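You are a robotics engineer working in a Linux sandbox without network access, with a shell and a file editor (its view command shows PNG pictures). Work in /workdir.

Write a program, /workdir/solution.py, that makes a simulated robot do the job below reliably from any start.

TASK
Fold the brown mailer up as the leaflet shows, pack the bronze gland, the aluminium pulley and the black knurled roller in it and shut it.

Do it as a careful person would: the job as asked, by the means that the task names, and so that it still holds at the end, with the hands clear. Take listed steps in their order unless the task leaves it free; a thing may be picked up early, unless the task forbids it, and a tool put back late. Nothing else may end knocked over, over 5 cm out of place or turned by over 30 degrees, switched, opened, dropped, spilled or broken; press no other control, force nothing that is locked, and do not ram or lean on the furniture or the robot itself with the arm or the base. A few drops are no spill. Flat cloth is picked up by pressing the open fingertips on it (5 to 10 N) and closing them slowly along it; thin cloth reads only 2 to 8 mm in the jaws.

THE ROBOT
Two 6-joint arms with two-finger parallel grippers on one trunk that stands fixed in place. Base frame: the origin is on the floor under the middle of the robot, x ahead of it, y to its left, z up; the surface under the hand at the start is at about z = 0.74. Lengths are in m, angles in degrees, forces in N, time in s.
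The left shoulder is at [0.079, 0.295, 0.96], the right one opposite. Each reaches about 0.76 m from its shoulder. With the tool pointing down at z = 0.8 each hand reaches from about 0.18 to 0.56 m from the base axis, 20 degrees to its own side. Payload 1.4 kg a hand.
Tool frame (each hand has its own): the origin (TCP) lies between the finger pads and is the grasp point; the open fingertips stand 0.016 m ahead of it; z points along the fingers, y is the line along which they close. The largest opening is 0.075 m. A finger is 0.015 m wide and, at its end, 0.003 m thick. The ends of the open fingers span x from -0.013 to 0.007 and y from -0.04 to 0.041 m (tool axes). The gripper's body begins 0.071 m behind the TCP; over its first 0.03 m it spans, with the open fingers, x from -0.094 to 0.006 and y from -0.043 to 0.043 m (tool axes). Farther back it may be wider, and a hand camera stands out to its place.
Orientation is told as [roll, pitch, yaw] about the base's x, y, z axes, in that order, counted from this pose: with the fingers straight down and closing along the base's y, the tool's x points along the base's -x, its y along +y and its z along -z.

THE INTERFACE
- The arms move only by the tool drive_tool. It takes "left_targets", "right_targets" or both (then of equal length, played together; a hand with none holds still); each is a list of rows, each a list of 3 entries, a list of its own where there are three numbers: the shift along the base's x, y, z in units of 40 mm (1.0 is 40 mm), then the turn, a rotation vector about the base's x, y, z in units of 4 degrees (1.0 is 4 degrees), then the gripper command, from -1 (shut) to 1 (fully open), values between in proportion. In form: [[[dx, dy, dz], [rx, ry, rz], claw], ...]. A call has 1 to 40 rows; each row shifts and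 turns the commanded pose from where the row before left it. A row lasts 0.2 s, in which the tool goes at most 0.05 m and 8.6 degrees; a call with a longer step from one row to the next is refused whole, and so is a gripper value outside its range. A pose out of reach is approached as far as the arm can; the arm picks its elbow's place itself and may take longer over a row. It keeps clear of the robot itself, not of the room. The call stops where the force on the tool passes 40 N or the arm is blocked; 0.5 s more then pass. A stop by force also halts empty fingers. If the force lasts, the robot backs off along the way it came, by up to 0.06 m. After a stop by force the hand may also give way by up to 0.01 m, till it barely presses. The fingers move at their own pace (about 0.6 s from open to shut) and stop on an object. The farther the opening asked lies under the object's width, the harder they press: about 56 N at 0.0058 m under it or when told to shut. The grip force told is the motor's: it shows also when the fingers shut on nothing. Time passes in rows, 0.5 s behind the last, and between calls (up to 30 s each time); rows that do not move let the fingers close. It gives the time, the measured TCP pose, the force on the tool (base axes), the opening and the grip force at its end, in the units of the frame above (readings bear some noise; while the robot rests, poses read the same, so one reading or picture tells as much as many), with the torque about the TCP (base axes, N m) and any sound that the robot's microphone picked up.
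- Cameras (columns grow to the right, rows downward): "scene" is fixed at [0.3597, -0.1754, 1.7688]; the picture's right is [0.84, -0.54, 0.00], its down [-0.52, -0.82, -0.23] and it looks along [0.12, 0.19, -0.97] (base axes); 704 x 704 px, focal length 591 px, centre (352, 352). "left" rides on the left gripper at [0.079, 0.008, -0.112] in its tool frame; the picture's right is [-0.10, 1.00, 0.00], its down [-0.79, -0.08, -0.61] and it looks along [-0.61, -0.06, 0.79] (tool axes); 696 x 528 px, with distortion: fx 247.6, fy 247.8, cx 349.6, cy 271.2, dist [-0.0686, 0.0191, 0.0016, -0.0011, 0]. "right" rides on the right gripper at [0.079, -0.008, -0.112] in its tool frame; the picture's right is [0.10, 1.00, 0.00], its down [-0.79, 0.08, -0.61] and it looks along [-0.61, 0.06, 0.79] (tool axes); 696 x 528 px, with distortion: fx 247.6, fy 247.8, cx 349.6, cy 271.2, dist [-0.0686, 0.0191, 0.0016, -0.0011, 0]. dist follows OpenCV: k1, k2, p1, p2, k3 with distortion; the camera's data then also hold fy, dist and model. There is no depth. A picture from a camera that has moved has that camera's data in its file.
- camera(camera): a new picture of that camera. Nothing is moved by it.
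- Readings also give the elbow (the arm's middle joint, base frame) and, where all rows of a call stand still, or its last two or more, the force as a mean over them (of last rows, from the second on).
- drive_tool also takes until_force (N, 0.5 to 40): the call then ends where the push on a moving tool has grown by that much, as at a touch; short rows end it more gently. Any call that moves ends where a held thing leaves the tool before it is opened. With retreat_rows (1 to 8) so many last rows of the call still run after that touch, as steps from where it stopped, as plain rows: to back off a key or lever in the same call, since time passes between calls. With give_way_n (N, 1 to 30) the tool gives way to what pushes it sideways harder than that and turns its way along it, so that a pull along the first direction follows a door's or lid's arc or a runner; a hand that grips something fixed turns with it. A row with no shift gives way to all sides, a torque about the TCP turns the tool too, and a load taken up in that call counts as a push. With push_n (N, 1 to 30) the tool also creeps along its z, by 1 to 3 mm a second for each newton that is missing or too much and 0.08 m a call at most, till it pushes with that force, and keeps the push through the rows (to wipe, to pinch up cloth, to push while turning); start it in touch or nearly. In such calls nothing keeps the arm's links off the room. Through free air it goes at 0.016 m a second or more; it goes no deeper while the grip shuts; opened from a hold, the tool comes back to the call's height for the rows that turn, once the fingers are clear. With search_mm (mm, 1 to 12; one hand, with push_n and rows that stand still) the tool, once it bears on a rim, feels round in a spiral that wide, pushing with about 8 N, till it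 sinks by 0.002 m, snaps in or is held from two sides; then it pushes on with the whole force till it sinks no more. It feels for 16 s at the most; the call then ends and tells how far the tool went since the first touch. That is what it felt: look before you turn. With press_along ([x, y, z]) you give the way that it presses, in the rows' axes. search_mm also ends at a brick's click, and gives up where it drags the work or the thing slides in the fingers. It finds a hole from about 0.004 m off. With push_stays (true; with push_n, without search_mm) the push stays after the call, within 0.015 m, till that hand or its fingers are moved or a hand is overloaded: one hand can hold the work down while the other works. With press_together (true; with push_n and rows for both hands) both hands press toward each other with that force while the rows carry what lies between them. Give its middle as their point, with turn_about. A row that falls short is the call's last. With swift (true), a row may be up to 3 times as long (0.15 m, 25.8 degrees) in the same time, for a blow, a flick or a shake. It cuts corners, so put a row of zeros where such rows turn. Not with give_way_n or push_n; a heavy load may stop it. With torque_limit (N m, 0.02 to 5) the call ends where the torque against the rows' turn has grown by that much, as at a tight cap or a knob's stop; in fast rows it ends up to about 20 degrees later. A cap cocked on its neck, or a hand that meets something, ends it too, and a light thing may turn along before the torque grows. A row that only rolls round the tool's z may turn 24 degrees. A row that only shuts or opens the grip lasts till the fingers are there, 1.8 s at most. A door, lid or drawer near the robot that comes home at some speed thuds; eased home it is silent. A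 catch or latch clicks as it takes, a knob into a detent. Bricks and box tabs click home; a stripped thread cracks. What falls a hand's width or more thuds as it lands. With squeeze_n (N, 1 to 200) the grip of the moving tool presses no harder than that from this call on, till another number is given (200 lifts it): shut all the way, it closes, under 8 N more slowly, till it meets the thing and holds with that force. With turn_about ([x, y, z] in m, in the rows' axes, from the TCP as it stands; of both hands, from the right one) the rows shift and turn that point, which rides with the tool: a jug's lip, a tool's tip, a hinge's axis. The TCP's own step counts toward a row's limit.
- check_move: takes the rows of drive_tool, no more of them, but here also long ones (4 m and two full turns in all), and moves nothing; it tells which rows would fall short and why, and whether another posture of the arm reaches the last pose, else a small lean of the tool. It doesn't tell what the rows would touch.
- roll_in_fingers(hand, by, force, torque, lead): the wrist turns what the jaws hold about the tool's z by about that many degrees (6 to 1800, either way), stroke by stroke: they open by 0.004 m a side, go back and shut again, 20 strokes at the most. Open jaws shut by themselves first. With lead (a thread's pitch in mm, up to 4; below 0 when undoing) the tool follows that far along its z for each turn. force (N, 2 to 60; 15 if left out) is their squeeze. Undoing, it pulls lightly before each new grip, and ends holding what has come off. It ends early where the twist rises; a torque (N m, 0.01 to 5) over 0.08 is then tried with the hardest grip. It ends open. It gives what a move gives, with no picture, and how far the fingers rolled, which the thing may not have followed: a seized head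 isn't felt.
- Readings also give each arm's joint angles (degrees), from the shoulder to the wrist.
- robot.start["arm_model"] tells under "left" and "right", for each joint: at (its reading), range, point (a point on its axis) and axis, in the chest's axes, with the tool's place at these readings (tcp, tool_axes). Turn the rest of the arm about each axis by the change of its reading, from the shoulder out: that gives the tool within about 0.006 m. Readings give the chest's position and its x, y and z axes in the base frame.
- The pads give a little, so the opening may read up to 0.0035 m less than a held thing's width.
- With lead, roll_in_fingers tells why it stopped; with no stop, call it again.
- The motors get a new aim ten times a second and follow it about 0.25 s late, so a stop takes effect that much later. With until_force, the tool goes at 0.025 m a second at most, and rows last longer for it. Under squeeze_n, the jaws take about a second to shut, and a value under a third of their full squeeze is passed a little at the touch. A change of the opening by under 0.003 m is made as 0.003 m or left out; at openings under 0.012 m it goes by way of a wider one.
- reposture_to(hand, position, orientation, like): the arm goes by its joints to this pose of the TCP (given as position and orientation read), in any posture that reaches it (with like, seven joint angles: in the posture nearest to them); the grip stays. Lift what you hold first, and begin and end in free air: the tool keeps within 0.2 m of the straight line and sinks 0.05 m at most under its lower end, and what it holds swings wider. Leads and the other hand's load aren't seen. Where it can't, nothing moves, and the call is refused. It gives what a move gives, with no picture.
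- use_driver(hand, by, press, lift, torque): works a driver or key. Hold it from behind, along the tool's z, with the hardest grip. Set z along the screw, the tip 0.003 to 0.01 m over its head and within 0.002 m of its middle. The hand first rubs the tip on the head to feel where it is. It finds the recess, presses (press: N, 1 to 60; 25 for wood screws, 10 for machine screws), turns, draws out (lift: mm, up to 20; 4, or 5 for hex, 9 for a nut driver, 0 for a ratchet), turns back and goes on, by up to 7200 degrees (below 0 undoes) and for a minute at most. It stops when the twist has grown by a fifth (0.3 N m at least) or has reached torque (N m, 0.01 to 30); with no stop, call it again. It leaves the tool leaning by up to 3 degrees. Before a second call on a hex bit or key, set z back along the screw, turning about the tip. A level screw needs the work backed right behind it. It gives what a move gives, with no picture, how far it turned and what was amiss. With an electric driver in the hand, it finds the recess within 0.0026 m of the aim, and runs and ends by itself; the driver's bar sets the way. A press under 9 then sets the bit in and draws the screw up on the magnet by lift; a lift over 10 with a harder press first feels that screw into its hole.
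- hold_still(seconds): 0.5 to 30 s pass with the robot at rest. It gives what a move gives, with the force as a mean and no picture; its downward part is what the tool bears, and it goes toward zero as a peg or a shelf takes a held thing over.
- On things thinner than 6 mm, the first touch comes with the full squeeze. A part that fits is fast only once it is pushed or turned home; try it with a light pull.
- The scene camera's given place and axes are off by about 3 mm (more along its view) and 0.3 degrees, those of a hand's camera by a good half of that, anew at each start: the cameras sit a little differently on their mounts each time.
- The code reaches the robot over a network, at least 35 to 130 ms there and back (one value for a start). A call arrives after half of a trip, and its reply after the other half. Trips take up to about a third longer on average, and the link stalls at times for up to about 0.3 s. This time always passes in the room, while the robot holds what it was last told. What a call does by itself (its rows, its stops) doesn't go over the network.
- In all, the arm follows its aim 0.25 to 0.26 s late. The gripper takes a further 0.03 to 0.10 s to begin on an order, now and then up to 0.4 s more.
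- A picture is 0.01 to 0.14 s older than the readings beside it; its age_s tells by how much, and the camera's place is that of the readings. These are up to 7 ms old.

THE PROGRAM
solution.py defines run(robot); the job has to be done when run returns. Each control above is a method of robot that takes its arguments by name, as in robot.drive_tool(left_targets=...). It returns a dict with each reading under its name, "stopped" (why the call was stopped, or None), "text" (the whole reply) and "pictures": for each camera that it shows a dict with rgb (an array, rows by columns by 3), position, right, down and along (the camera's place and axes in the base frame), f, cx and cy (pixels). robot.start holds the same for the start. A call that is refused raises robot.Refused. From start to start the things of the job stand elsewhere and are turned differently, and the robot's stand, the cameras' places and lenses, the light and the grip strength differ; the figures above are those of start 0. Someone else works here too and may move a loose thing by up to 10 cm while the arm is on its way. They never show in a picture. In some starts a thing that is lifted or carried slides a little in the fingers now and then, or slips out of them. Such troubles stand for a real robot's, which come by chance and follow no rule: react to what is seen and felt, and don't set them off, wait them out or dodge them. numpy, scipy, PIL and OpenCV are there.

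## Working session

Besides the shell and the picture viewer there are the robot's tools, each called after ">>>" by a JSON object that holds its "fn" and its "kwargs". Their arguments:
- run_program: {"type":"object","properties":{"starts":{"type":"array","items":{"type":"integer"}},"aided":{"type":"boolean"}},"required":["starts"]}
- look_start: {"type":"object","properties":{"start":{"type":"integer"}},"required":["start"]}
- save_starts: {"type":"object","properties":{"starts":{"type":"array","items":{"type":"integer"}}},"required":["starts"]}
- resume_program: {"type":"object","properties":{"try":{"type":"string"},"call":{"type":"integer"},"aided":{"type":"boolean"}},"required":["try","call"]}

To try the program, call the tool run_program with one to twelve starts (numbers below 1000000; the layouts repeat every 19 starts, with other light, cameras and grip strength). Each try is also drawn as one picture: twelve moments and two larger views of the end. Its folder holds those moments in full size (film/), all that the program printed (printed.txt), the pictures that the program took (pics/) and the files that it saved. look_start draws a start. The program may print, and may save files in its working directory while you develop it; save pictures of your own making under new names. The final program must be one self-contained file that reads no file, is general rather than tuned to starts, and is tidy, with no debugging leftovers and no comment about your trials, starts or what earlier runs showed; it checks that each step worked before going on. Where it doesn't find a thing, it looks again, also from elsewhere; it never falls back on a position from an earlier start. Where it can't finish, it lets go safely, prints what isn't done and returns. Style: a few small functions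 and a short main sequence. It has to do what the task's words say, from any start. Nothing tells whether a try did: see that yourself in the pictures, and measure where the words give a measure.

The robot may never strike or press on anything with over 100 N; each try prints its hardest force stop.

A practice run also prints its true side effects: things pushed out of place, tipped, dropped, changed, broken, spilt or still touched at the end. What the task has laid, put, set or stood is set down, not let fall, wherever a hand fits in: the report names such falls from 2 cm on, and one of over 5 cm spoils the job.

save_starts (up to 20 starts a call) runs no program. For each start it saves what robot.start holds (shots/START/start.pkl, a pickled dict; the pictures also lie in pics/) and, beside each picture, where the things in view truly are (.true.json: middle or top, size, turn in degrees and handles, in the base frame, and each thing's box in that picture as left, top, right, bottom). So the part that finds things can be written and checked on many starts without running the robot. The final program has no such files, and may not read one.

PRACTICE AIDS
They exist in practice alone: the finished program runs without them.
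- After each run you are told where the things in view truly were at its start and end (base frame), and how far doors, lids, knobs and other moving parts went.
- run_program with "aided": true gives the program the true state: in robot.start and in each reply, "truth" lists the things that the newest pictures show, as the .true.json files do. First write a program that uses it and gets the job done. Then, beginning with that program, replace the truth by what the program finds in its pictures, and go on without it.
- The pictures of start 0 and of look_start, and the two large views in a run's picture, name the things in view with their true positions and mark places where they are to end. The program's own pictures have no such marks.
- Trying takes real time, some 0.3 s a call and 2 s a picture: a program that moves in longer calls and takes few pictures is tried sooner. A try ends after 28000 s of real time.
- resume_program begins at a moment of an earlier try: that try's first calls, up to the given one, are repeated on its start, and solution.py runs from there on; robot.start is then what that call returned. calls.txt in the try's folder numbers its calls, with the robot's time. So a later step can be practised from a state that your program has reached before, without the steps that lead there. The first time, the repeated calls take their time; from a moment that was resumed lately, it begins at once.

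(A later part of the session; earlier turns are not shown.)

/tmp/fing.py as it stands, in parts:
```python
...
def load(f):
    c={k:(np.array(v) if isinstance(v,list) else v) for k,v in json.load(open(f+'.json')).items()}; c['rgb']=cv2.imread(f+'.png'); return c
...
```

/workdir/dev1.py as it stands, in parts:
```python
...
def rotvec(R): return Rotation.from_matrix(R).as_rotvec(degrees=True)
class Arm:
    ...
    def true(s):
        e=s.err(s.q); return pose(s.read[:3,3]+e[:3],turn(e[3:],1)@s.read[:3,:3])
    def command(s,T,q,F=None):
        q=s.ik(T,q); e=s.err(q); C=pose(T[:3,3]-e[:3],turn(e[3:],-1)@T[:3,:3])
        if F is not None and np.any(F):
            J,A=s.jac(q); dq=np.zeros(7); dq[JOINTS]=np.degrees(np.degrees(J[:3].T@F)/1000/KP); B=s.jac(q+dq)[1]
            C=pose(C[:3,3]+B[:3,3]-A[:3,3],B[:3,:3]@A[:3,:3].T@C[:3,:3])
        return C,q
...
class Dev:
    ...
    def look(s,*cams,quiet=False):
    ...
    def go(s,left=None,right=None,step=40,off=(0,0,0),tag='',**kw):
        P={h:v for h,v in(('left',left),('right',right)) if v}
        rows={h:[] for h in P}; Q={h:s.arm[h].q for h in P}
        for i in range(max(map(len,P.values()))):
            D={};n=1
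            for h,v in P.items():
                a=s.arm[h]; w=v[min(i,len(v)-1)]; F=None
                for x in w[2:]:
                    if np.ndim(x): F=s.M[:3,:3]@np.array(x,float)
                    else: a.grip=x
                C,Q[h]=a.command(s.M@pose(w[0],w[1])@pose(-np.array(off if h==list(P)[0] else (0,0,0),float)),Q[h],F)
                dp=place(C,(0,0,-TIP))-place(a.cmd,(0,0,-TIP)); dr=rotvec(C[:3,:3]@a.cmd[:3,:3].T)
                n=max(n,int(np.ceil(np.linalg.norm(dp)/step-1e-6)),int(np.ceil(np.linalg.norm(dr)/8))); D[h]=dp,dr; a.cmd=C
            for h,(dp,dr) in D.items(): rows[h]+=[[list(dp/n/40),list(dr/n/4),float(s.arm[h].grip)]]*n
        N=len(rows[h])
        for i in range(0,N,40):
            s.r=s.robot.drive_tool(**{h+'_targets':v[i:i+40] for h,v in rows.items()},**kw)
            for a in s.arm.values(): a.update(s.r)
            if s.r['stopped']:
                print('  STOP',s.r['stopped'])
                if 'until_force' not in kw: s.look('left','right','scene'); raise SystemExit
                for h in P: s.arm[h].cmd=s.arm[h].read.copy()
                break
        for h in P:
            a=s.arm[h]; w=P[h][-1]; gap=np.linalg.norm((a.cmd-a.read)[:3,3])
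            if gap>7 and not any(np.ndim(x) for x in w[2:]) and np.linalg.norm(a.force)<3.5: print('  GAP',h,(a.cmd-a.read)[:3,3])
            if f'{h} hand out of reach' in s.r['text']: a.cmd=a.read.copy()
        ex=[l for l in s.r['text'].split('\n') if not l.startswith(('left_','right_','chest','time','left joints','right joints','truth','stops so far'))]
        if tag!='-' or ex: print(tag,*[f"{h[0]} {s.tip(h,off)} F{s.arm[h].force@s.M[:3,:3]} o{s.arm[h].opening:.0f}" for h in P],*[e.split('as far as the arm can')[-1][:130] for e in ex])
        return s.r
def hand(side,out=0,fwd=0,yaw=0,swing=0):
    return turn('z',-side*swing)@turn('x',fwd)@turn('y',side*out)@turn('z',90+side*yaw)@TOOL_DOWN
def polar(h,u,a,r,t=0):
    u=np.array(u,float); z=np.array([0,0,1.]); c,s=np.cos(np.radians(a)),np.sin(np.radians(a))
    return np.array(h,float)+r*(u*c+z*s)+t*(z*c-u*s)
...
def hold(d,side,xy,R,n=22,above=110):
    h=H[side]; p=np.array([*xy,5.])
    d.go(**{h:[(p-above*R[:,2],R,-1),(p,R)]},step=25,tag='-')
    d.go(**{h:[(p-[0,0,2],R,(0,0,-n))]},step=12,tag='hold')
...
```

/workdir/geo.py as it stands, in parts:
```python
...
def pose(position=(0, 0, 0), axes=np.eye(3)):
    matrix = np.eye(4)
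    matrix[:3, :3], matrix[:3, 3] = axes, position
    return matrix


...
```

```bash
cd /workdir && cat fit0.py && cat cal.py && cat hand.py && cat off.py mont.py mk.sh && cat e.py
```

```text
from geo import *
NAMES=list(PANELS)
def cut_edges(spacing=4.0):
    rows=[]
    for index,(name,(parent,point,axis,outline)) in enumerate(PANELS.items()):
        rings=[outline]+([[(x-2.4,y-11.3),(x-2.4,y+11.3),(x+2.4,y+11.3),(x+2.4,y-11.3)] for x in(-92,92) for y in(-28.4,28.4)] if parent is None else [])
        for k,ring in enumerate(rings):
            ring=np.array(ring,float)
            for a,b in zip(ring,np.roll(ring,-1,0)):
                L=np.linalg.norm(b-a); n=max(1,int(L/spacing)); t=(b-a)/L; out=np.array([t[1],-t[0]])
                for s in (np.arange(n)+.5)/n:
                    p=a+s*(b-a)
                    crease=k==0 and any(cv2.pointPolygonTest(np.float32(o[3]),tuple(p+0.5*out),False)>0 for o in PANELS.values())
                    notch=(abs(p[0])<14 and p[1]<-119) or (abs(p[0])>235 and 16<abs(p[1])<41)
                    if not notch: rows.append((index,*p,*out,crease))
    return np.array(rows)
EDGES=cut_edges()
def hand_mask(v,tool,opening):
    m=np.zeros(v.rgb.shape[:2],np.uint8); g=opening/2
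    parts=[[(x,s*(g+y),z) for x,y,z in[(7,-1,17),(7,3,17),(-7,-1,17),(-7,3,17),(8,0,-72),(8,32,-72),(8,32,-55),(-92,0,-55),(-92,32,-55)]] for s in(-1,1)]
    parts.append([(x,y,z) for x in(8,-95) for y in(-62,62) for z in(-68,-95)])
    for p in parts:
        uv=v.project(place(tool,p)); cv2.fillConvexPoly(m,cv2.convexHull(np.round(uv).astype(np.int32)),1)
    return cv2.dilate(m,np.ones((9,9),np.uint8))>0
def sample(im,uv): return cv2.remap(im,uv[...,0].astype(np.float32),uv[...,1].astype(np.float32),cv2.INTER_LINEAR,borderMode=cv2.BORDER_REPLICATE)
def fit_camera(v,M,tool,opening,draw=None,free=None):
    "returns correction x (shift mm, rotvec deg about the tip) of the camera, flat blank"
    E=EDGES[EDGES[:,5]==0]; P=place(M,np.c_[E[:,1:3],np.full(len(E),CARD)]); N=np.c_[E[:,3:5],0*E[:,0]]@M[:3,:3].T; Tn=np.cross(N,[0,0,1])
    rgb=v.rgb.astype(np.float32); L=np.log(cv2.GaussianBlur(rgb,(0,0),1.0)+12)
    coarse=cv2.GaussianBlur(np.clip((L[...,0]-L[...,1]),-0.05,0.15),(0,0),1.5)
    lin=cv2.GaussianBlur(rgb[...,0],(0,0),0.7)
    hid=hand_mask(v,tool,opening).astype(np.float32) if tool is not None else 0*lin
    c=place(tool,(0,0,TIP)) if tool is not None else M[:3,3]
    def pr(x,Q): return v.pixels(place(np.linalg.inv(pose(x[:3])@about(c,turn(x[3:],1))@v.pose),Q))
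    x=np.zeros(6); H,W=lin.shape
    for K in [30,20,12,8,5,4,3,3]:
        uv=pr(x,P); t=pr(x,P+Tn)-uv; n=np.c_[t[:,1],-t[:,0]]; n/=np.linalg.norm(n,axis=1)[:,None]+1e-9
        n*=np.sign(((pr(x,P+N)-uv)*n).sum(1))[:,None]
        s=np.arange(-K,K+.1,.5); Q=uv[:,None]+s[None,:,None]*n[:,None]
        prof=sample(coarse if K>6 else lin,Q); g=prof[:,:-2]-prof[:,2:]
        if K<=6: g=g/(prof.max(1)[:,None]+10)
        g=g*(sample(hid,Q)[:,1:-1]<0.1)
        j=np.argmax(g*np.exp(-.5*(s[1:-1]/K)**2),1); r=np.arange(len(j)); j=np.clip(j,1,g.shape[1]-2)
        a,b,cc=g[r,j-1],g[r,j],g[r,j+1]; d=s[j+1]+0.25*np.clip((a-cc)/np.minimum(a-2*b+cc,-1e-9),-1,1)
        depth=place(np.linalg.inv(v.pose),P)[:,2]
        ok=(b>(0.012 if K>6 else 0.04))&(uv>4).all(1)&(uv[:,0]<W-4)&(uv[:,1]<H-4)&(depth>30)&(sample(hid,uv[None])[0]<.1)
        tgt=uv+d[:,None]*n
        for it in range(5):
            u0=pr(x,P[ok]); res=((tgt[ok]-u0)*n[ok]).sum(1)
            J=np.stack([((pr(x+0.05*e,P[ok])-u0)*n[ok]).sum(1)/0.05 for e in np.eye(6)],1)
            sc=max(K/6,0.6); w=1/(1+(res/sc)**2)/sc**2/4
            pri=np.diag(1/np.array([6,6,6,3,3,3.])**2)
            x=x+np.linalg.solve(J.T@(w[:,None]*J)+pri,J.T@(w*res)-pri@x)
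    if draw is not None:
        im=v.rgb.copy()
        for p,q in zip(pr(x,P[ok]),np.abs(res)<1): cv2.circle(im,tuple(np.round(p*16).astype(int)),16,(0,0,255) if q else (255,0,0),-1,cv2.LINE_AA,4)
        draw.append(im)
    return x,int((np.abs(res)<1).sum()),int(ok.sum()),np.median(np.abs(res))
def reading(r,h): return pose(1000*np.array(r[h+'_position']),Rotation.from_euler('xyz',r[h+'_orientation'],degrees=True).as_matrix()@TOOL_DOWN)
CAL={(16, 'left'): [0.84, -0.6, 1.8, -0.66, 3.43, 1.06, 6.22, -4.0, 3.1, -0.86, -0.4, 0.09, 0.03, -0.05, 0.01], (16, 'right'): [0.02, -0.63, 1.28, -1.37, -0.12, 1.59, 0.38, -2.88, 2.06, 0.97, -1.33, -3.09, 0.08, 0.28, 0.1], (10, 'left'): [-0.48, -0.1, 0.9, -1.15, -1.08, -3.91, 0.45, -2.22, 2.86, -2.06, 1.2, 1.02, 0.19, -0.07, -0.03], (10, 'right'): [-0.33, -1.01, 2.1, 1.61, -0.75, 3.89, 17.03, -3.8, 0.36, 1.23, -2.06, 1.17, 0.23, 0.27, 0.16], (11, 'left'): [0.6, -0.33, 1.7, 1.53, 1.38, 0.21, 15.57, -0.89, 2.72, -0.44, -0.49, -1.28, 0.18, -0.0, 0.03], (11, 'right'): [-0.14, -0.41, 0.8, 2.52, 0.42, 1.32, 14.59, 2.23, -1.99, -1.87, 0.11, 1.56, 0.01, 0.08, 0.0]}
ARM={'left': {'at': [15.37, 12.53, 0.0, 97.27, 70.15, 90.02, 15.37], 'range': [[-148.0, 173.0], [-88.0, 118.0], [0.0, 0.0], [2.0, 175.0], [-88.0, 88.0], [2.0, 178.0], [-118.0, 118.0]], 'point': [[0.06, 0.3, -0.0409], [0.0793, 0.2947, 0.0], [0.0793, 0.2947, 0.0], [0.1345, 0.2795, 0.2577], [0.3764, 0.213, 0.2312], [0.4145, 0.2026, 0.1572], [0.3765, 0.213, 0.1219]], 'axis': [[0.0, 0.0, -1.0], [0.265, 0.9643, 0.0], [0.0, 0.0, 0.0], [0.265, 0.9643, 0.0], [0.265, 0.9643, 0.0], [0.9643, -0.265, 0.0009], [-0.001, -0.0001, 1.0]], 'slides': [False, False, False, False, False, False, False], 'tcp': [0.3326, 0.2131, -0.0091], 'tool_axes': [[-1.0, -0.0001, -0.001], [-0.0001, 1.0, 0.0001], [0.001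, 0.0001, -1.0]]}, 'right': {'at': [46.22, 21.23, 0.0, 81.17, 77.44, 89.7, 45.97], 'range': [[-148.0, 173.0], [-88.0, 118.0], [0.0, 0.0], [2.0, 175.0], [-88.0, 88.0], [2.0, 178.0], [-118.0, 118.0]], 'point': [[0.06, -0.3, -0.0409], [0.0738, -0.2855, 0.0], [0.0738, -0.2855, 0.0], [0.14, -0.2165, 0.2461], [0.3145, -0.0345, 0.2521], [0.342, -0.0058, 0.1782], [0.3146, -0.0341, 0.1428]], 'axis': [[0.0, 0.0, 1.0], [-0.7219, 0.6919, 0.0], [0.0, 0.0, 0.0], [-0.7219, 0.6919, 0.0], [-0.7219, 0.6919, 0.0], [-0.6919, -0.7219, -0.0029], [-0.0017, 0.0057, -1.0]], 'slides': [False, False, False, False, False, False, False], 'tcp': [0.2703, -0.0336, 0.0119], 'tool_axes': [[-1.0, -0.0044, 0.0017], [-0.0044, 1.0, 0.0057], [-0.0017, 0.0057, -1.0]]}}
from geo import *
from cal import ARM
from scipy.spatial import ConvexHull
np.set_printoptions(precision=0,suppress=True,linewidth=200)
JOINTS=[0,1,3,4,5,6]
def down(yaw=0,lean=0,toward=0): return turn('z',toward)@turn('y',-lean)@turn('z',-toward)@turn('z',yaw)@TOOL_DOWN
def rotvec(R): return Rotation.from_matrix(R).as_rotvec(degrees=True)
def box(x0,x1,y0,y1,z0,z1): return np.array([(x,y,z) for x in(x0,x1) for y in(y0,y1) for z in(z0,z1)],float)
def cyl(c,axis,r,h0,h1,n=10):
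    axis=np.array(axis,float); axis=axis/np.linalg.norm(axis); u=np.cross(axis,[.3,.5,.8]); u/=np.linalg.norm(u); v=np.cross(axis,u)
    return np.array([np.array(c)+h*axis+r*(np.cos(a)*u+np.sin(a)*v) for h in(h0,h1) for a in np.arange(n)*2*np.pi/n])
FZ=[(16,-6,5,2),(0,-18,6,5),(-20,-42,6,10),(-40,-70,6,20),(-55,-90,6,30),(-71,-92,6,30)]
def hand_parts(opening):
    "convex parts in the TCP frame"
    g=opening/2; P={}
    for s in(-1,1):
        for i,(a,b) in enumerate(zip(FZ,FZ[1:])):
            P[f'f{i}{"-+"[s>0]}']=np.array([(x,s*(g+y),z) for z,x0,x1,t in(a,b) for x in(x0,x1) for y in(0,t)],float)
    P['body']=box(-94,6,-45,45,-101,-71); P['motor']=cyl((-44,0,0),(0,0,-1),29,101,200)
    c=np.array([79,0,-112.]); al=np.array([-.61,0,.79]); dn=np.array([-.79,0,-.61])
    P['cam']=np.array([c+a*al+b*dn+[0,y,0] for a in(0,-20) for b in(-11,11) for y in(-20,20)])
    P['stick']=box(-20,75,-10,10,-126,-118)
    return P
def ik(h,T,q=None):
    m=ARM[h]; q=np.array(m['at'] if q is None else q,float)
    for i in range(60):
        P,A,F=joint_axes(m,q); F=F@pose((0,0,TIP)); J=np.r_[np.cross(np.radians(A),F[:3,3]-P).T,3*A.T][:,JOINTS]
        e=np.r_[T[:3,3]-F[:3,3],3*rotvec(T[:3,:3]@F[:3,:3].T)]
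        if np.abs(e).max()<0.2: break
        dq=np.linalg.solve(J.T@J+1e-2*np.eye(6),J.T@e); q[JOINTS]+=dq*min(1,15/np.abs(dq).max())
        q=np.clip(q,*np.array(m['range']).T)
    return q,np.abs(e).max()
def arm_parts(h,M,p,R,opening=0):
    T=M@pose(p,R); q,e=ik(h,T); P,A,F=joint_axes(ARM[h],q); I=np.linalg.inv(M)
    parts={n:place(pose(p,R)@pose((0,0,-TIP)),v) for n,v in hand_parts(opening).items()}
    if e<1:
        L=np.linalg.norm(P[4]-P[3])
        for n,v in dict(drum=cyl(P[5],A[5],34,-5,47),j4=cyl(P[4],A[4],34,-35,35),fore=cyl(P[3],P[4]-P[3],30,0,L),upper=cyl(P[1],P[3]-P[1],35,0,264)).items(): parts[n]=place(I,v)
    lim=np.array(ARM[h]['range']); marg=np.minimum(q-lim[:,0],lim[:,1]-q)[JOINTS]
    return parts,q[JOINTS],e,marg.min()
def outline_pts(o,step=5):
    o=np.array(o,float); lo,hi=o.min(0),o.max(0)
    G=[(x,y) for x in np.arange(lo[0],hi[0],step) for y in np.arange(lo[1],hi[1],step) if cv2.pointPolygonTest(np.float32(o),(x,y),False)>0]
    for a,b in zip(o,np.roll(o,-1,0)): G+=list(np.linspace(a,b,int(np.linalg.norm(b-a)/2)+2))
    return np.c_[np.array(G),np.zeros(len(G))]
PTS={n:outline_pts(v[3]) for n,v in PANELS.items()}
def sd(hull,pts): E=ConvexHull(hull).equations; return (pts@E[:,:3].T+E[:,3]).max(1).min()
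def dense(v):
    i,j=np.triu_indices(len(v),1); return np.vstack([v]+[v[i]*t+v[j]*(1-t) for t in(.25,.5,.75)])
def F(**k):
    "F=front B=back L=lid Fl=flap; e,o,t,i,w with optional l/r prefix"
    full={'e':['front ear','back ear'],'fe':['front ear'],'be':['back ear'],'o':['outer'],'t':['top'],'i':['inner'],'w':['wing']}; out={}
    for n,a in k.items():
        if n in('F','B','L','Fl'): out[dict(F='front',B='back',L='lid',Fl='flap')[n]]=a; continue
        sides=['left','right']
        if n not in full: sides=[dict(l='left',r='right')[n[0]]]; n=n[1:]
        for s in sides:
            for w in full[n]: out[f'{s} {w}']=a
    return out
SCENES=[]
def check(tag,folds,left=None,right=None,xc=400,yc=0,near=12,draw=False):
    M=pose((xc,yc,740),turn('z',-90)); PP=panel_poses(folds); pts={n:place(PP[n],PTS[n]) for n in PANELS}; out=[]; A={}
    plate=place(np.linalg.inv(M),box(-100,178,-450,450,800,890)); trunk=place(np.linalg.inv(M),box(-100,150,-200,200,890,1200))
    for h,w in(('left',left),('right',right)):
        if w is None: continue
        parts,q,e,marg=arm_parts(h,M,*w); A[h]=parts; s=f'{h[0].upper()}:'+(f' UNREACH {e:.0f} {q}' if e>1 else f' lim{marg:.0f}{q}' if marg<10 else '')
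        for n,P in pts.items():
            d,k=min((sd(v,P)-1.5,k) for k,v in parts.items())
            if d<near: s+=f' {"".join(x[0] for x in n.split()) if " " in n else n}/{k}={d:.0f}'
        d,k=min((v[:,2].min(),k) for k,v in parts.items() if k[:2] not in('f0','f1'))
        if d<near: s+=f' table/{k}={d:.0f}'
        d,k=min((min(sd(plate,dense(v)),sd(trunk,dense(v))),k) for k,v in parts.items() if k!='upper')
        if d<25: s+=f' plate/{k}={d:.0f}'
        out.append(s)
    if len(A)==2:
        d,k=min((min(sd(v,dense(u)),sd(u,dense(v))),a+'-'+b) for a,v in A['left'].items() for b,u in A['right'].items() if np.linalg.norm(v.mean(0)-u.mean(0))<220) if any(np.linalg.norm(v.mean(0)-u.mean(0))<220 for v in A['left'].values() for u in A['right'].values()) else (99,'')
        if d<20: out.append(f'hands {k}={d:.0f}')
    print(tag,' | '.join(out))
    if draw: SCENES.append((tag,PP,A))
def render(w=400):
    rows=[]
    for tag,PP,A in SCENES:
        ims=[]
        for ax,c in[(((1,0,0),(0,0,-1)),(0,0,140)),(((0,1,0),(0,0,-1)),(0,0,140)),(((1,0,0),(0,-1,0)),(0,20,0))]:
            im=np.full((int(w*.75),w,3),255,np.uint8); f=lambda P:np.round(((P-c)@np.array(ax).T*w/520+[w/2,w*.375])*16).astype(np.int32)
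            for n,v in PANELS.items(): cv2.polylines(im,[f(place(PP[n],np.c_[np.array(v[3],float),np.zeros(len(v[3]))]))],True,(30,90,160),1,cv2.LINE_AA,4)
            for h,parts in A.items():
                for k,v in parts.items():
                    if k!='upper': cv2.polylines(im,[cv2.convexHull(f(v))],True,(200,60,0) if h=='left' else (0,140,0),1,cv2.LINE_AA,4)
            cv2.putText(im,tag,(3,12),0,.4,(0,0,0)); ims.append(im)
        rows.append(np.hstack(ims))
    cv2.imwrite('/workdir/v/a.png',np.vstack(rows))
def hand(side,out=0,fwd=0,yaw=0,swing=0):
    "side -1 left/+1 right; yaw 0: default (closing along X), 90: body side inward (closing along Y); out: hand leans outward; fwd: hand leans toward robot; swing: about Z, + = fingers point toward lid"
    return turn('z',-side*swing)@turn('x',fwd)@turn('y',side*out)@turn('z',90+side*yaw)@TOOL_DOWN
def arcp(r,a): return r*np.cos(np.radians(a)),1.5+r*np.sin(np.radians(a))
import json,glob,os,pickle,cv2,numpy as np
np.set_printoptions(precision=1,suppress=True,linewidth=200)
def loadpic(f):
    f=f[:-4] if f.endswith('.png') else f
    c={k:(np.array(v) if isinstance(v,list) else v) for k,v in json.load(open(f+'.json')).items()}; c['rgb']=cv2.imread(f+'.png')[...,::-1].copy(); return c
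def rundir(r): return sorted(glob.glob('/workdir/runs/*'))[-1] if r=='last' else sorted(glob.glob(f'/workdir/runs/{r}*'))[-1]
def truth(s):
    T={}
    for c in ['scene','left','right']:
        for t in json.load(open(f'/workdir/shots/{s}/pics/000_{c}.true.json'))['things']: T[t['name']]=t
    return T
def truepose(T):
    from geo import PANELS,pose,turn
    A=[[0,0]];B=[T['brown mailer']['centre'][:2]]
    C={'front ear':(118.8,-85.7),'back ear':(118.8,85.7),'outer wall':(131.4,0),'wall top':(167.8,0),'inner wall':(203.5,0),'lid wing':(111.2,172.5)}
    for n,t in T.items():
        w=n.split()[2:]
        if w and w[0] in('left','right'): x,y=C[' '.join(w[1:])]; A.append([x if w[0]=='right' else -x,y]); B.append(t['centre'][:2])
    A=np.array(A,float);B=1000*np.array(B); a=A-A.mean(0); b=B-B.mean(0)
    yaw=np.degrees(np.arctan2((a[:,0]*b[:,1]-a[:,1]*b[:,0]).sum(),(a*b).sum())); R=turn('z',yaw)
    return pose([*(B.mean(0)-R[:2,:2]@A.mean(0)),740],R)
import sys,glob,os
from PIL import Image,ImageDraw
run=sys.argv[1]
if run=='last': run=sorted(glob.glob('/workdir/runs/*'))[-1]
elif not os.path.isdir(run): run=sorted(glob.glob(f'/workdir/runs/{run}*'))[-1]
pat=sys.argv[2] if len(sys.argv)>2 else ''
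sl=eval('slice('+sys.argv[3]+')') if len(sys.argv)>3 else slice(None)
cols=int(sys.argv[4]) if len(sys.argv)>4 else 3
w=int(sys.argv[5]) if len(sys.argv)>5 else 520
F=[f for f in sorted(glob.glob(run+'/pics/*.png'),key=lambda f:(int(os.path.basename(f).split('_')[0]),f)) if any(p in os.path.basename(f) for p in pat.split(',')) and '/000_' not in f][sl]
ims=[Image.open(f) for f in F]; ims=[i.resize((w,int(i.height*w/i.width)),Image.LANCZOS) for i in ims]
h=max(i.height for i in ims)
W=Image.new('RGB',(cols*w,h*((len(F)+cols-1)//cols)))
for k,(f,i) in enumerate(zip(F,ims)):
    ImageDraw.Draw(i).text((3,3),os.path.basename(f),fill=(255,255,0)); W.paste(i,((k%cols)*w,(k//cols)*h))
W.save('/workdir/v/a.png'); print(run,len(F))
#!/bin/bash
cd /workdir; cat "$@" | grep -v '^from geo import' > /workdir/solution.py; python3 -m py_compile solution.py
def run(robot):
    d=Dev(robot,16); a=d.arm['left']; p=np.array([-250,110,0.]); R=down(90)
    def raw(rows,other=None):
        kw=dict(left_targets=[[[x/40,0,z/40],[0,0,0],-1] for x,z in rows])
        if other: kw['right_targets']=[[[0,0,other/40],[0,0,0],-1]]*len(rows)
        r=d.r=robot.drive_tool(**kw); a.update(r); return (r['stopped'] or 'ok')[:17]+str(a.force.round())
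    Z=(0,0)
    tests=[[[(0,-4)]*14],[[(0,-2)]*28],[[(0,-1)]*40],[[(0,-12)]*5],[[(0,-25)]*3],[[(0,-4)]*3]*5,[[(0,-20)]*2,[(4,0)]*8],[[(0,-20)]*2+[Z]*10],[[(0,-20),Z,Z,Z]*3],[[(0,-30)]*2,[(1,0)]*10,[(0,-30)]]]
    for t in tests:
        d.go(left=[(p+[0,0,40],R,-1),(p+[0,0,-2],R)],step=15,tag='-')
        print(t[0][0],len(t[0]),[raw(r) for r in t])
        while a.force[2]>2 or d.tip('left')[2]<10: raw([(0,20)])
        a.cmd=a.read.copy()
```

View /workdir/start0/pics/000_scene.png

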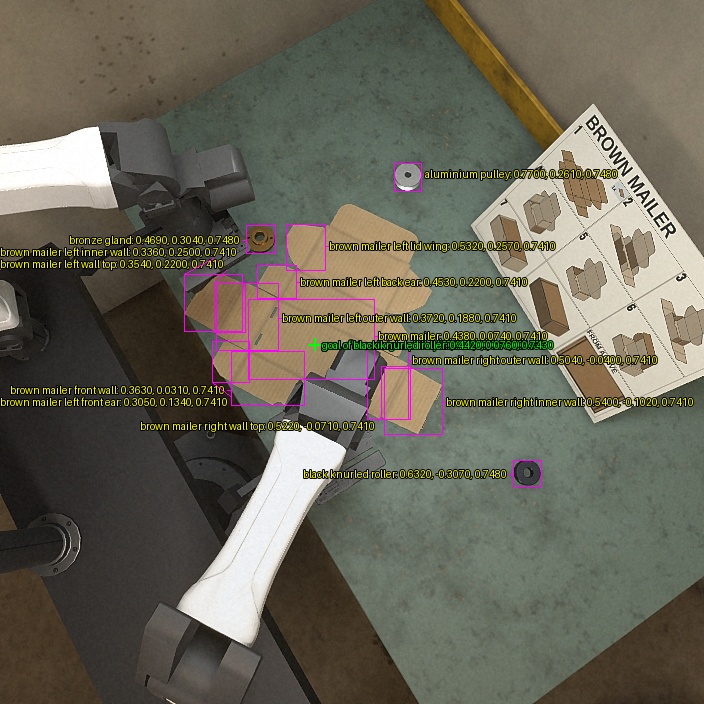

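```bash
cd /workdir && ls v runs pics | head -80; cat runs/022*/printed.txt | tail -20; cat runs/022*/calls.txt | tail; python3 -c "
import json
T=json.load(open('shots/10/pics/000_scene.true.json'))
for t in T['things'][:30]: print({k:v for k,v in t.items() if k!='box'})
" | cut -c1-330
```

```text
pics:

runs:
002_start16
003_start16
004_start16
005_start16
006_start16
007_start16
008_start10
008_start11
008_start16
009_start16
010_start16
011_start16
012_start16
013_start16
014_start16
015_start16
016_start16
017_start16
018_start16
019_start16
020_start16
021_start16
022_start10
023_start16

v:
a.png
leaf.png
m0.png
m1.png
m2.png
rect12.png
rect7.png
hold r [40.8 10.4  2. ] F[ 0.6  0.4 22.9] o0
  STOP stopped in row 4 (left hand): the arm was blocked (hand on something outside); the commanded pose is now the measured one
  LOOK [-0.  1.] -101.0 tilt 0 
1 3.4 s drive_tool
2 5.8 s drive_tool
3 9.7 s drive_tool
4 11.7 s drive_tool
5 12.9 s drive_tool
6 13.0 s camera
7 13.1 s camera
8 13.2 s camera
{'name': 'brown mailer', 'centre': [0.371, 0.037, 0.741], 'size': [0.196, 0.108, 0.003], 'yaw': -101.0, 'tilt': 0, 'foot_top_z': [0.74, 0.743]}
{'name': 'bronze gland', 'centre': [0.336, 0.265, 0.748], 'size': [0.054, 0.054, 0.017], 'yaw': -47.0, 'tilt': 0, 'foot_top_z': [0.74, 0.757]}
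{'name': 'brown mailer inside', 'top': [0.375, 0.036, 0.743], 'size': [0.152, 0.081], 'yaw': -101.0}
{'name': 'aluminium pulley', 'centre': [0.535, 0.243, 0.748], 'size': [0.05, 0.05, 0.017], 'yaw': -148.0, 'tilt': 0, 'foot_top_z': [0.74, 0.757]}
{'name': 'black knurled roller', 'centre': [0.556, -0.235, 0.748], 'size': [0.042, 0.042, 0.017], 'yaw': 101.0, 'tilt': 0, 'foot_top_z': [0.74, 0.757]}
{'name': 'brown mailer right outer wall', 'centre': [0.346, -0.092, 0.741], 'moves': 'turns', 'axis': [-0.98, 0.19, 0.0], 'pivot': [0.353, -0.06, 0.741], 'now': -0.0, 'shut_open': [90.0, 0.0]}
{'name': 'brown mailer left front ear', 'centre': [0.31, 0.17, 0.741], 'handles': [[0.317, 0.187, 0.741]], 'moves': 'turns', 'axis': [0.98, -0.19, 0.0], 'pivot': [0.304, 0.147, 0.741], 'now': -0.0, 'shut_open': [90.0, 0.0]}
{'name': 'brown mailer right wall top', 'centre': [0.339, -0.128, 0.741], 'moves': 'turns', 'axis': [-0.98, 0.19, 0.0], 'pivot': [0.34, -0.125, 0.741], 'now': 0.0, 'shut_open': [90.0, 0.0]}
{'name': 'brown mailer left outer wall', 'centre': [0.397, 0.166, 0.741], 'moves': 'turns', 'axis': [0.98, -0.19, 0.0], 'pivot': [0.39, 0.133, 0.741], 'now': -0.0, 'shut_open': [90.0, 0.0]}
{'name': 'brown mailer left wall top', 'centre': [0.404, 0.201, 0.741], 'moves': 'turns', 'axis': [0.98, -0.19, 0.0], 'pivot': [0.403, 0.198, 0.741], 'now': 0.0, 'shut_open': [90.0, 0.0]}
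{'name': 'brown mailer right front ear', 'centre': [0.265, -0.064, 0.741], 'handles': [[0.265, -0.082, 0.741]], 'moves': 'turns', 'axis': [-0.98, 0.19, 0.0], 'pivot': [0.267, -0.04, 0.741], 'now': -0.0, 'shut_open': [90.0, 0.0]}
{'name': 'brown mailer right inner wall', 'centre': [0.333, -0.163, 0.741], 'handles': [[0.328, -0.188, 0.741]], 'moves': 'turns', 'axis': [-0.98, 0.19, 0.0], 'pivot': [0.339, -0.131, 0.741], 'now': 0.0, 'shut_open': [90.0, 0.0]}
{'name': 'brown mailer left inner wall', 'centre': [0.41, 0.236, 0.741], 'handles': [[0.415, 0.261, 0.741]], 'moves': 'turns', 'axis': [0.98, -0.19, 0.0], 'pivot': [0.404, 0.205, 0.741], 'now': 0.0, 'shut_open': [90.0, 0.0]}
{'name': 'brown mailer right back ear', 'centre': [0.433, -0.096, 0.741], 'handles': [[0.426, -0.113, 0.741]], 'moves': 'turns', 'axis': [-0.98, 0.19, 0.0], 'pivot': [0.439, -0.073, 0.741], 'now': 0.0, 'shut_open': [90.0, 0.0]}
{'name': 'brown mailer left back ear', 'centre': [0.478, 0.137, 0.741], 'handles': [[0.478, 0.155, 0.741]], 'moves': 'turns', 'axis': [0.98, -0.19, 0.0], 'pivot': [0.476, 0.113, 0.741], 'now': 0.0, 'shut_open': [90.0, 0.0]}
{'name': 'brown mailer front wall', 'centre': [0.286, 0.053, 0.741], 'moves': 'turns', 'axis': [0.19, 0.98, 0.0], 'pivot': [0.318, 0.047, 0.741], 'now': 0.0, 'shut_open': [90.0, 0.0]}
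```

```bash
cd /workdir && ls runs/022*/ runs/022*/pics; python3 mont.py 022 left,right None 2 600
```

```text
runs/022_start10/:
calls.txt
film
film.png
pics
printed.txt
solution.py

runs/022_start10/pics:
000_left.json
000_left.png
000_right.json
000_right.png
000_scene.json
000_scene.png
008_left.json
008_left.png
009_right.json
009_right.png
010_scene.json
010_scene.png
/workdir/runs/022_start10 2
```

View /workdir/v/a.png

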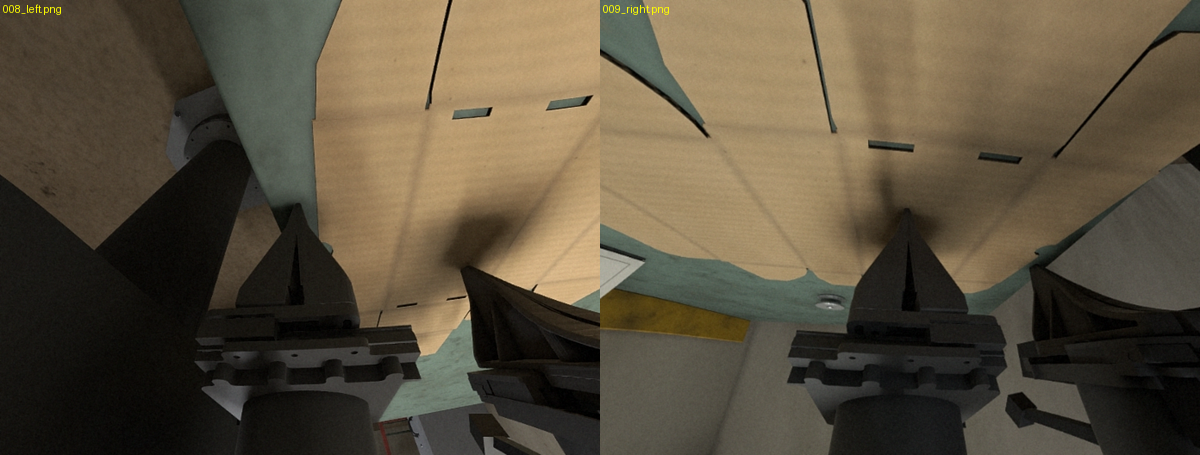

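```bash
cd /workdir && sed -n '/^def run/,$p' runs/022*/solution.py; cat runs/022*/printed.txt; sed -n '/^def run/,$p' runs/021*/solution.py;  cat runs/021*/printed.txt; cat runs/023*/printed.txt
```

```text
def run(robot):
    d=Dev(robot,10); RH=hand(1,22,0,90); ph=np.array([35,15,3.])
    hold(d,1,ph[:2],RH,above=70,n=24)
    R=hand(-1,0,5,90); X=-40; h=(X,-54,0); u=(0,-1,0); P=11
    d.go(left=[([X,-132,100],R,-1),([X,-132,12],R)],tag='-')
    d.go(left=[([X,-130,0],R,(0,0,-1.5)),([X,-121.5,0],R,(0,0,-1.5))],step=4,tag='-')
    d.go(left=[([X,-121.5,0],R,(0,P,-1.5))],right=[(ph,RH,(0,-5,-24))],step=4); d.look('left')
    Rf=lambda a:hand(-1,np.interp(a,[15,80],[0,25]),np.interp(a,[0,106],[5,22]),90)
    C=lambda a:(polar(h,u,a,67),Rf(a),polar((0,0,0),u,a,-np.interp(a,[0,10,60],[P,P,4]),np.interp(a,[0,4],[0,3.5])))
    for a in (1,2,4,8,14,20,30,40,50,60):
        d.go(left=[C(a)],step=3,tag=f'a={a}'); d.look('left',quiet=True); print('   ',d.A['F'])
    d.go(left=[C(60)[:2],(polar(h,u,60,85),Rf(60)),([X,-135,70],Rf(60))],right=[(ph,RH,(0,0,-24))],step=5,tag='-'); d.look('left','right')
    robot.hold_still(seconds=10); d.look('left','right')
hold r [40.8 10.4  2. ] F[ 0.6  0.4 22.9] o0
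  STOP stopped in row 4 (left hand): the arm was blocked (hand on something outside); the commanded pose is now the measured one
  LOOK [-0.  1.] -101.0 tilt 0 
def run(robot):
    d=Dev(robot,16)
    d.go(left=[([-260,20,120],down(90))],tag='-')
    hold(d,1,(-190,10),hand(1,42,0,0),above=70,n=17); P=5
    for g,lean in((-1,0),(-1,15),(-1,30),(-1,48),(-.4,15),(-.4,30),(-.4,45),(-.4,58)):
        R=hand(-1,lean,0,0); s=-np.sign(R[0,1]); off=np.array([0,s*(12.5 if g>-1 else 0),0]); z0=1.5*np.sin(np.radians(lean))
        kw=dict(off=off,tag='-'); x=-235.5; y=0
        d.go(left=[([x-14,y,50],R,g),([x-14,y,12],R),([x-12,y,z0],R,(0,0,-1.5))],step=12,**kw)
        d.go(left=[([x-1.5,y,z0],R,(0,0,-1.5)),([x-1.5,y,z0],R,(P,0,-1.5))],step=4,**kw)
        log=[]
        for f in(0,1,2,3,4,5,6):
            d.go(left=[([x-1.5,y,z0],R,(P,0,f))],step=2,**kw); t=d.tip('left',off); F=d.arm['left'].force@d.M[:3,:3]
            log.append(f'{f}:{t[0]-x:.1f},{t[2]:.1f}({F[0]:.0f},{F[2]:.0f})')
            if t[2]>6 or t[0]>x+10: break
        print(g,lean,*log); d.look('left')
        d.go(left=[([x-14,y,50],R,g)],step=12,**kw); d.look('left',quiet=True); d.frame()
  STOP stopped in row 13 (right hand): the arm was blocked; the commanded pose is now the measured one
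hold r [-189.4   11.9    9.6] F[ 0.7  0.6 -0.1] o0 stopped in row 13 (right hand): the arm was blocked; the commanded pose is now the measured one
-1 0 0:8.4,1.5(-2,-1) 1:11.0,2.1(-1,0)
  LOOK [10.  8.] -95.0 tilt 0 
-1 15 0:10.9,3.9(-2,1)
  LOOK [8. 5.] -93.0 tilt 0 
-1 30 0:18.0,9.5(1,1)
  LOOK [3. 3.] -92.0 tilt 0 
-1 48 0:14.4,12.0(-0,1)
  LOOK [2. 1.] -92.0 tilt 0 
-0.4 15 0:2.3,2.4(-4,-0) 1:2.4,2.6(-4,1) 2:2.6,2.7(-4,-0) 3:3.5,4.2(-4,-1) 4:4.1,4.9(-3,-2) 5:4.8,5.6(-5,-1) 6:5.7,7.0(-4,-0)
  LOOK [1. 1.] -92.0 tilt 0 
-0.4 30 0:9.7,4.9(-3,0) 1:9.8,5.0(-2,-0) 2:10.8,6.1(-3,-1)
  LOOK [6. 2.] -91.0 tilt 0 
-0.4 45 0:14.9,10.2(0,0)
  LOOK [5. 4.] -90.0 tilt 0 
-0.4 58 0:12.2,9.5(-0,-0)
  LOOK [4. 2.] -89.0 tilt 0 
(0, -4) 14 ['ok[-5.  0. 24.]']
  GAP left [-4.7  0.4 -6.9]
(0, -2) 28 ['ok[-3.  0. 23.]']
  GAP left [-4.1  0.4 -6.6]
(0, -1) 40 ['ok[-2. -0. 16.]']
  GAP left [-2.2 -0.3 -6.8]
(0, -12) 5 ['ok[-4. -1. 24.]']
  GAP left [-4.3 -0.6 -6.6]
(0, -25) 3 ['ok[-5. -0. 30.]']
  GAP left [-3.7  1.  -6.1]
(0, -4) 3 ['ok[-1.  0.  5.]', 'ok[-2.  1. 10.]', 'ok[-2. -1. 14.]', 'ok[-4.  0. 20.]', 'ok[-4.  0. 25.]']
(0, -20) 2 ['ok[-3.  1. 17.]', 'ok[-6.  0. 15.]']
  GAP left [-6.5 -0.1 -5.7]
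(0, -20) 12 ['ok[-2.  0. 16.]']
(0, -20) 12 ['ok[-3. -0. 24.]']
  GAP left [-4.  -0.5 -5.8]
(0, -30) 2 ['ok[-3.  0. 23.]', 'ok[-4.  1. 24.]', 'ok[-6.  0. 33.]']
```

```bash
cd /workdir && cat > e.py <<'EOF'
def run(robot):
    d=Dev(robot,10); RH=hand(1,22,0,90); ph=np.array([35,15,3.])
    hold(d,1,ph[:2],RH,above=70,n=24)
    R=hand(-1,0,5,90); X=-40; h=(X,-54,0); u=(0,-1,0); P=10
    d.go(left=[([X,-132,100],R,-1),([X,-132,12],R)],tag='-')
    d.go(left=[([X,-130,0],R,(0,0,-1.5)),([X,-121.5,0],R,(0,0,-1.5))],step=4,tag='-')
    d.go(left=[([X,-121.5,0],R,(0,P,-1.5))],step=8); d.look('left')
    Rf=lambda a:hand(-1,np.interp(a,[15,80],[0,25]),np.interp(a,[0,106],[5,22]),90)
    C=lambda a:(polar(h,u,a,67),Rf(a),polar((0,0,0),u,a,-np.interp(a,[0,10,60],[P,P,4]),np.interp(a,[0,4],[0,3.5])))
    for a in (1,2,4,8,14,20,30,40,50,60):
        d.go(left=[C(a)],step=3,tag=f'a={a}'); d.look('left',quiet=True); print('   ',d.A['F'])
    d.go(left=[C(60)[:2],(polar(h,u,60,85),Rf(60)),([X,-135,70],Rf(60))],step=5,tag='-'); d.look('left','right')
    robot.hold_still(seconds=10); d.look('left','right')
EOF
./mk.sh geo.py fit0.py cal.py dev1.py e.py
```

```text
(no output)
```

>>> {"fn": "run_program", "kwargs": {"starts": [10], "aided": true}}

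```text
start 10: the program ran to its end; ended at 47 s after 32 calls; force stops 0; side effects: parts mailer is still touched; picture: runs/024_start10/film.png
truly, at the start (base frame, m): brown mailer middle [0.371, 0.037, 0.741], turned -101.0 degrees; bronze gland middle [0.336, 0.265, 0.748], turned -47.0 degrees; brown mailer inside top [0.375, 0.036, 0.743], turned -101.0 degrees; aluminium pulley middle [0.535, 0.243, 0.748], turned -148.0 degrees; black knurled roller middle [0.556, -0.235, 0.748], turned 101.0 degrees; brown mailer right outer wall middle [0.346, -0.092, 0.741], turned to -0.0 degrees (shut 90.0, open 0.0); brown mailer left front ear middle [0.31, 0.17, 0.741], turned to -0.0 degrees (shut 90.0, open 0.0); brown mailer right wall top middle [0.339, -0.128, 0.741], turned to 0.0 degrees (shut 90.0, open 0.0); brown mailer left outer wall middle [0.397, 0.166, 0.741], turned to -0.0 degrees (shut 90.0, open 0.0); brown mailer left wall top middle [0.404, 0.201, 0.741], turned to 0.0 degrees (shut 90.0, open 0.0); brown mailer right front ear middle [0.265, -0.064, 0.741], turned to -0.0 degrees (shut 90.0, open 0.0); brown mailer right inner wall middle [0.333, -0.163, 0.741], turned to 0.0 degrees (shut 90.0, open 0.0); brown mailer left inner wall middle [0.41, 0.236, 0.741], turned to 0.0 degrees (shut 90.0, open 0.0); brown mailer right back ear middle [0.433, -0.096, 0.741], turned to 0.0 degrees (shut 90.0, open 0.0); brown mailer left back ear middle [0.478, 0.137, 0.741], turned to 0.0 degrees (shut 90.0, open 0.0); brown mailer front wall middle [0.286, 0.053, 0.741], turned to 0.0 degrees (shut 90.0, open 0.0)
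truly, at the end (base frame, m): brown mailer middle [0.371, 0.037, 0.741], turned -101.0 degrees; bronze gland middle [0.336, 0.265, 0.748], turned -47.0 degrees; brown mailer inside top [0.375, 0.036, 0.743], turned -101.0 degrees; aluminium pulley middle [0.535, 0.243, 0.748], turned -148.0 degrees; black knurled roller middle [0.556, -0.235, 0.748], turned 101.0 degrees; brown mailer back wall middle [0.457, 0.02, 0.741], turned to 0.0 degrees (shut 90.0, open 0.0); brown mailer right outer wall middle [0.346, -0.092, 0.741], turned to 0.0 degrees (shut 90.0, open 0.0); brown mailer right back ear middle [0.433, -0.096, 0.741], turned to 0.0 degrees (shut 90.0, open 0.0); brown mailer front wall middle [0.286, 0.053, 0.741], turned to 0.0 degrees (shut 90.0, open 0.0); brown mailer left front ear middle [0.31, 0.17, 0.742], turned to -0.0 degrees (shut 90.0, open 0.0); brown mailer right wall top middle [0.339, -0.128, 0.741], turned to -0.0 degrees (shut 90.0, open 0.0); brown mailer right front ear middle [0.265, -0.064, 0.741], turned to 0.0 degrees (shut 90.0, open 0.0); brown mailer right inner wall middle [0.333, -0.163, 0.741], turned to -0.0 degrees (shut 90.0, open 0.0); brown mailer lid middle [0.541, 0.004, 0.741], turned to -0.0 degrees (shut 90.0, open 0.0); brown mailer right lid wing middle [0.519, -0.106, 0.741], turned to 0.0 degrees (shut 90.0, open 0.0); brown mailer left outer wall middle [0.397, 0.166, 0.741], turned to 0.0 degrees (shut 90.0, open 0.0)
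truly, parts that move: brown mailer right outer wall turns from 90 (shut) to 0 (open) degrees: -0 at the start, -0 to -0 on the way, 0 at the end; brown mailer left front ear turns from 90 (shut) to 0 (open) degrees: -0 at the start, -0 to -0 on the way, -0 at the end; brown mailer right wall top turns from 90 (shut) to 0 (open) degrees: 0 at the start, 0 to 0 on the way, -0 at the end; brown mailer left outer wall turns from 90 (shut) to 0 (open) degrees: -0 at the start, -0 to -0 on the way, 0 at the end; brown mailer left wall top turns from 90 (shut) to 0 (open) degrees: 0 at the start, 0 to 0 on the way, -0 at the end; brown mailer right front ear turns from 90 (shut) to 0 (open) degrees: -0 at the start, -0 to -0 on the way, 0 at the end; brown mailer right inner wall turns from 90 (shut) to 0 (open) degrees: 0 at the start, 0 to 0 on the way, -0 at the end; brown mailer left inner wall turns from 90 (shut) to 0 (open) degrees: 0 at the start, 0 to 0 on the way, 0 at the end
hold r [40.   9.3  1.6] F[ 0.1  1.  23.2] o0
 l [ -39.3 -130.7    2.3] F[ 0.4 -1.6  4.3] o0 : row 1 (row 1: the arm would meet the other arm; short by 0.008 m and 2.0 degrees)
  LOOK [0. 0.] -101.0 tilt 0 
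a=1 l [ -38.7 -129.6    2.2] F[ 0.1 -2.   4.8] o0 : row 3 (row 3: the arm would meet the other arm; short by 0.003 m and 1.0 degrees)
    0.0
a=2 l [ -38.6 -129.6    2.3] F[-0.  -1.3  3.7] o0 : row 1 (row 1: the arm would meet the other arm; short by 0.003 m and 1.0 degrees)
    0.0
a=4 l [ -38.6 -129.6    2.3] F[-1.2 -1.7  3.8] o0 : row 3 (row 3: the arm would meet the other arm; short by 0.003 m and 1.0 degrees)
    0.0
a=8 l [ -38.6 -129.6    2.3] F[-0.3 -1.5  4.4] o0 : row 9 (row 9: the arm would meet the other arm; short by 0.003 m and 1.0 degrees)
    0.0
a=14 l [ -38.6 -129.6    2.3] F[ 0.4 -1.2  5.4] o0 : row 1 (row 1: the arm would meet the other arm; short by 0.004 m and 1.0 degrees)
    0.0
a=20 l [ -38.6 -129.6    2.3] F[ 0.5 -1.5  5.1] o0 : row 1 (row 1: the arm would meet the other arm; short by 0.003 m and 1.0 degrees)
    0.0
a=30 l [ -38.6 -129.3    2.5] F[-0.1 -1.   3. ] o0 : row 4 (row 4: the arm would meet the other arm; short by 0.003 m and 1.0 degrees)
    0.0
a=40 l [ -35.2 -108.7   16. ] F[ 0.8  0.4 -1. ] o0 : row 9 (row 9: the arm would meet the other arm; short by 0.003 m and 1.0 degrees)
    0.0
a=50 l [-32.3 -58.5  68.5] F[ 1.6  1.3 -0.6] o0
    0.0
a=60 l [-35.  -55.3  72.8] F[0.5 0.3 0.9] o0
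    0.0
  LOOK [0. 0.] -101.0 tilt 0 
  LOOK [0. 0.] -101.0 tilt 0
```

```bash
cd /workdir
python3 - <<'EOF'
s=open('dev1.py').read()
s=s.replace('''    def command(s,T,q,F=None):''','''    def command(s,T,q,F=None,at=(0,0,0),Mo=(0,0,0)):''')
s=s.replace('''np.degrees(np.degrees(J[:3].T@F)/1000/KP)''','''np.degrees((np.degrees(J[:3].T@F)/1000+J[3:].T@(np.cross(T[:3,:3]@np.array(at,float),F)/1000+Mo))/KP)''')
s=s.replace('''w=v[min(i,len(v)-1)]; F=None
                for x in w[2:]:
                    if np.ndim(x): F=s.M[:3,:3]@np.array(x,float)
                    else: a.grip=x
                C,Q[h]=a.command(s.M@pose(w[0],w[1])@pose(-np.array(off if h==list(P)[0] else (0,0,0),float)),Q[h],F)''','''w=v[min(i,len(v)-1)]; F=None; at=off if h==list(P)[0] else (0,0,0); Mo=np.zeros(3)
                for x in w[2:]:
                    if isinstance(x,dict): at=x.get('at',at); Mo=s.M[:3,:3]@np.array(x.get('M',Mo),float)
                    elif np.ndim(x): F=s.M[:3,:3]@np.array(x,float)
                    else: a.grip=x
                C,Q[h]=a.command(s.M@pose(w[0],w[1])@pose(-np.array(at,float)),Q[h],F,at,Mo)''')
open('dev1.py','w').write(s)
EOF
cat > e.py <<'EOF'
def run(robot):
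    d=Dev(robot,10)
    d.go(right=[([200,-60,110],hand(1,40,0,0))],tag='-')
    X=-30; at=(0,39,0); p=np.array([X,-48.5,3.]); P=15
    R=lambda a:hand(-1,0,-a,90)
    d.go(left=[(p+[0,0,60],R(-3),1),(p+[0,0,8],R(-3))],off=at,tag='-')
    d.go(left=[(p,R(-3)),(p,R(-3),(0,0,-P))],off=at,step=10); d.look('left','right')
    d.go(left=[(p,R(-3),-1,(0,0,-P))],off=at,squeeze_n=8); d.look('left','right')
    for a in (3,6,10,20,30,40):
        o=d.arm['left'].opening
        d.go(left=[(p,R(a),(0,0,-P),dict(M=(-0.25,0,0)))],off=(0,o/2+2,0),step=10,tag=f'a={a}'); d.look('right',quiet=True); print('   ',d.A['F'],d.r['left_grip_force'],rotvec((np.linalg.inv(d.M)@d.arm['left'].true())[:3,:3]@R(0).T))
    d.go(left=[(p,R(a),1,(0,0,-6))],off=at); d.go(left=[(p,R(a)),(p-70*R(a)[:,2],R(a))],off=at); d.look('left','right')
    robot.hold_still(seconds=10); d.look('left','right')
EOF
./mk.sh geo.py fit0.py cal.py dev1.py e.py
```

```text
(no output)
```

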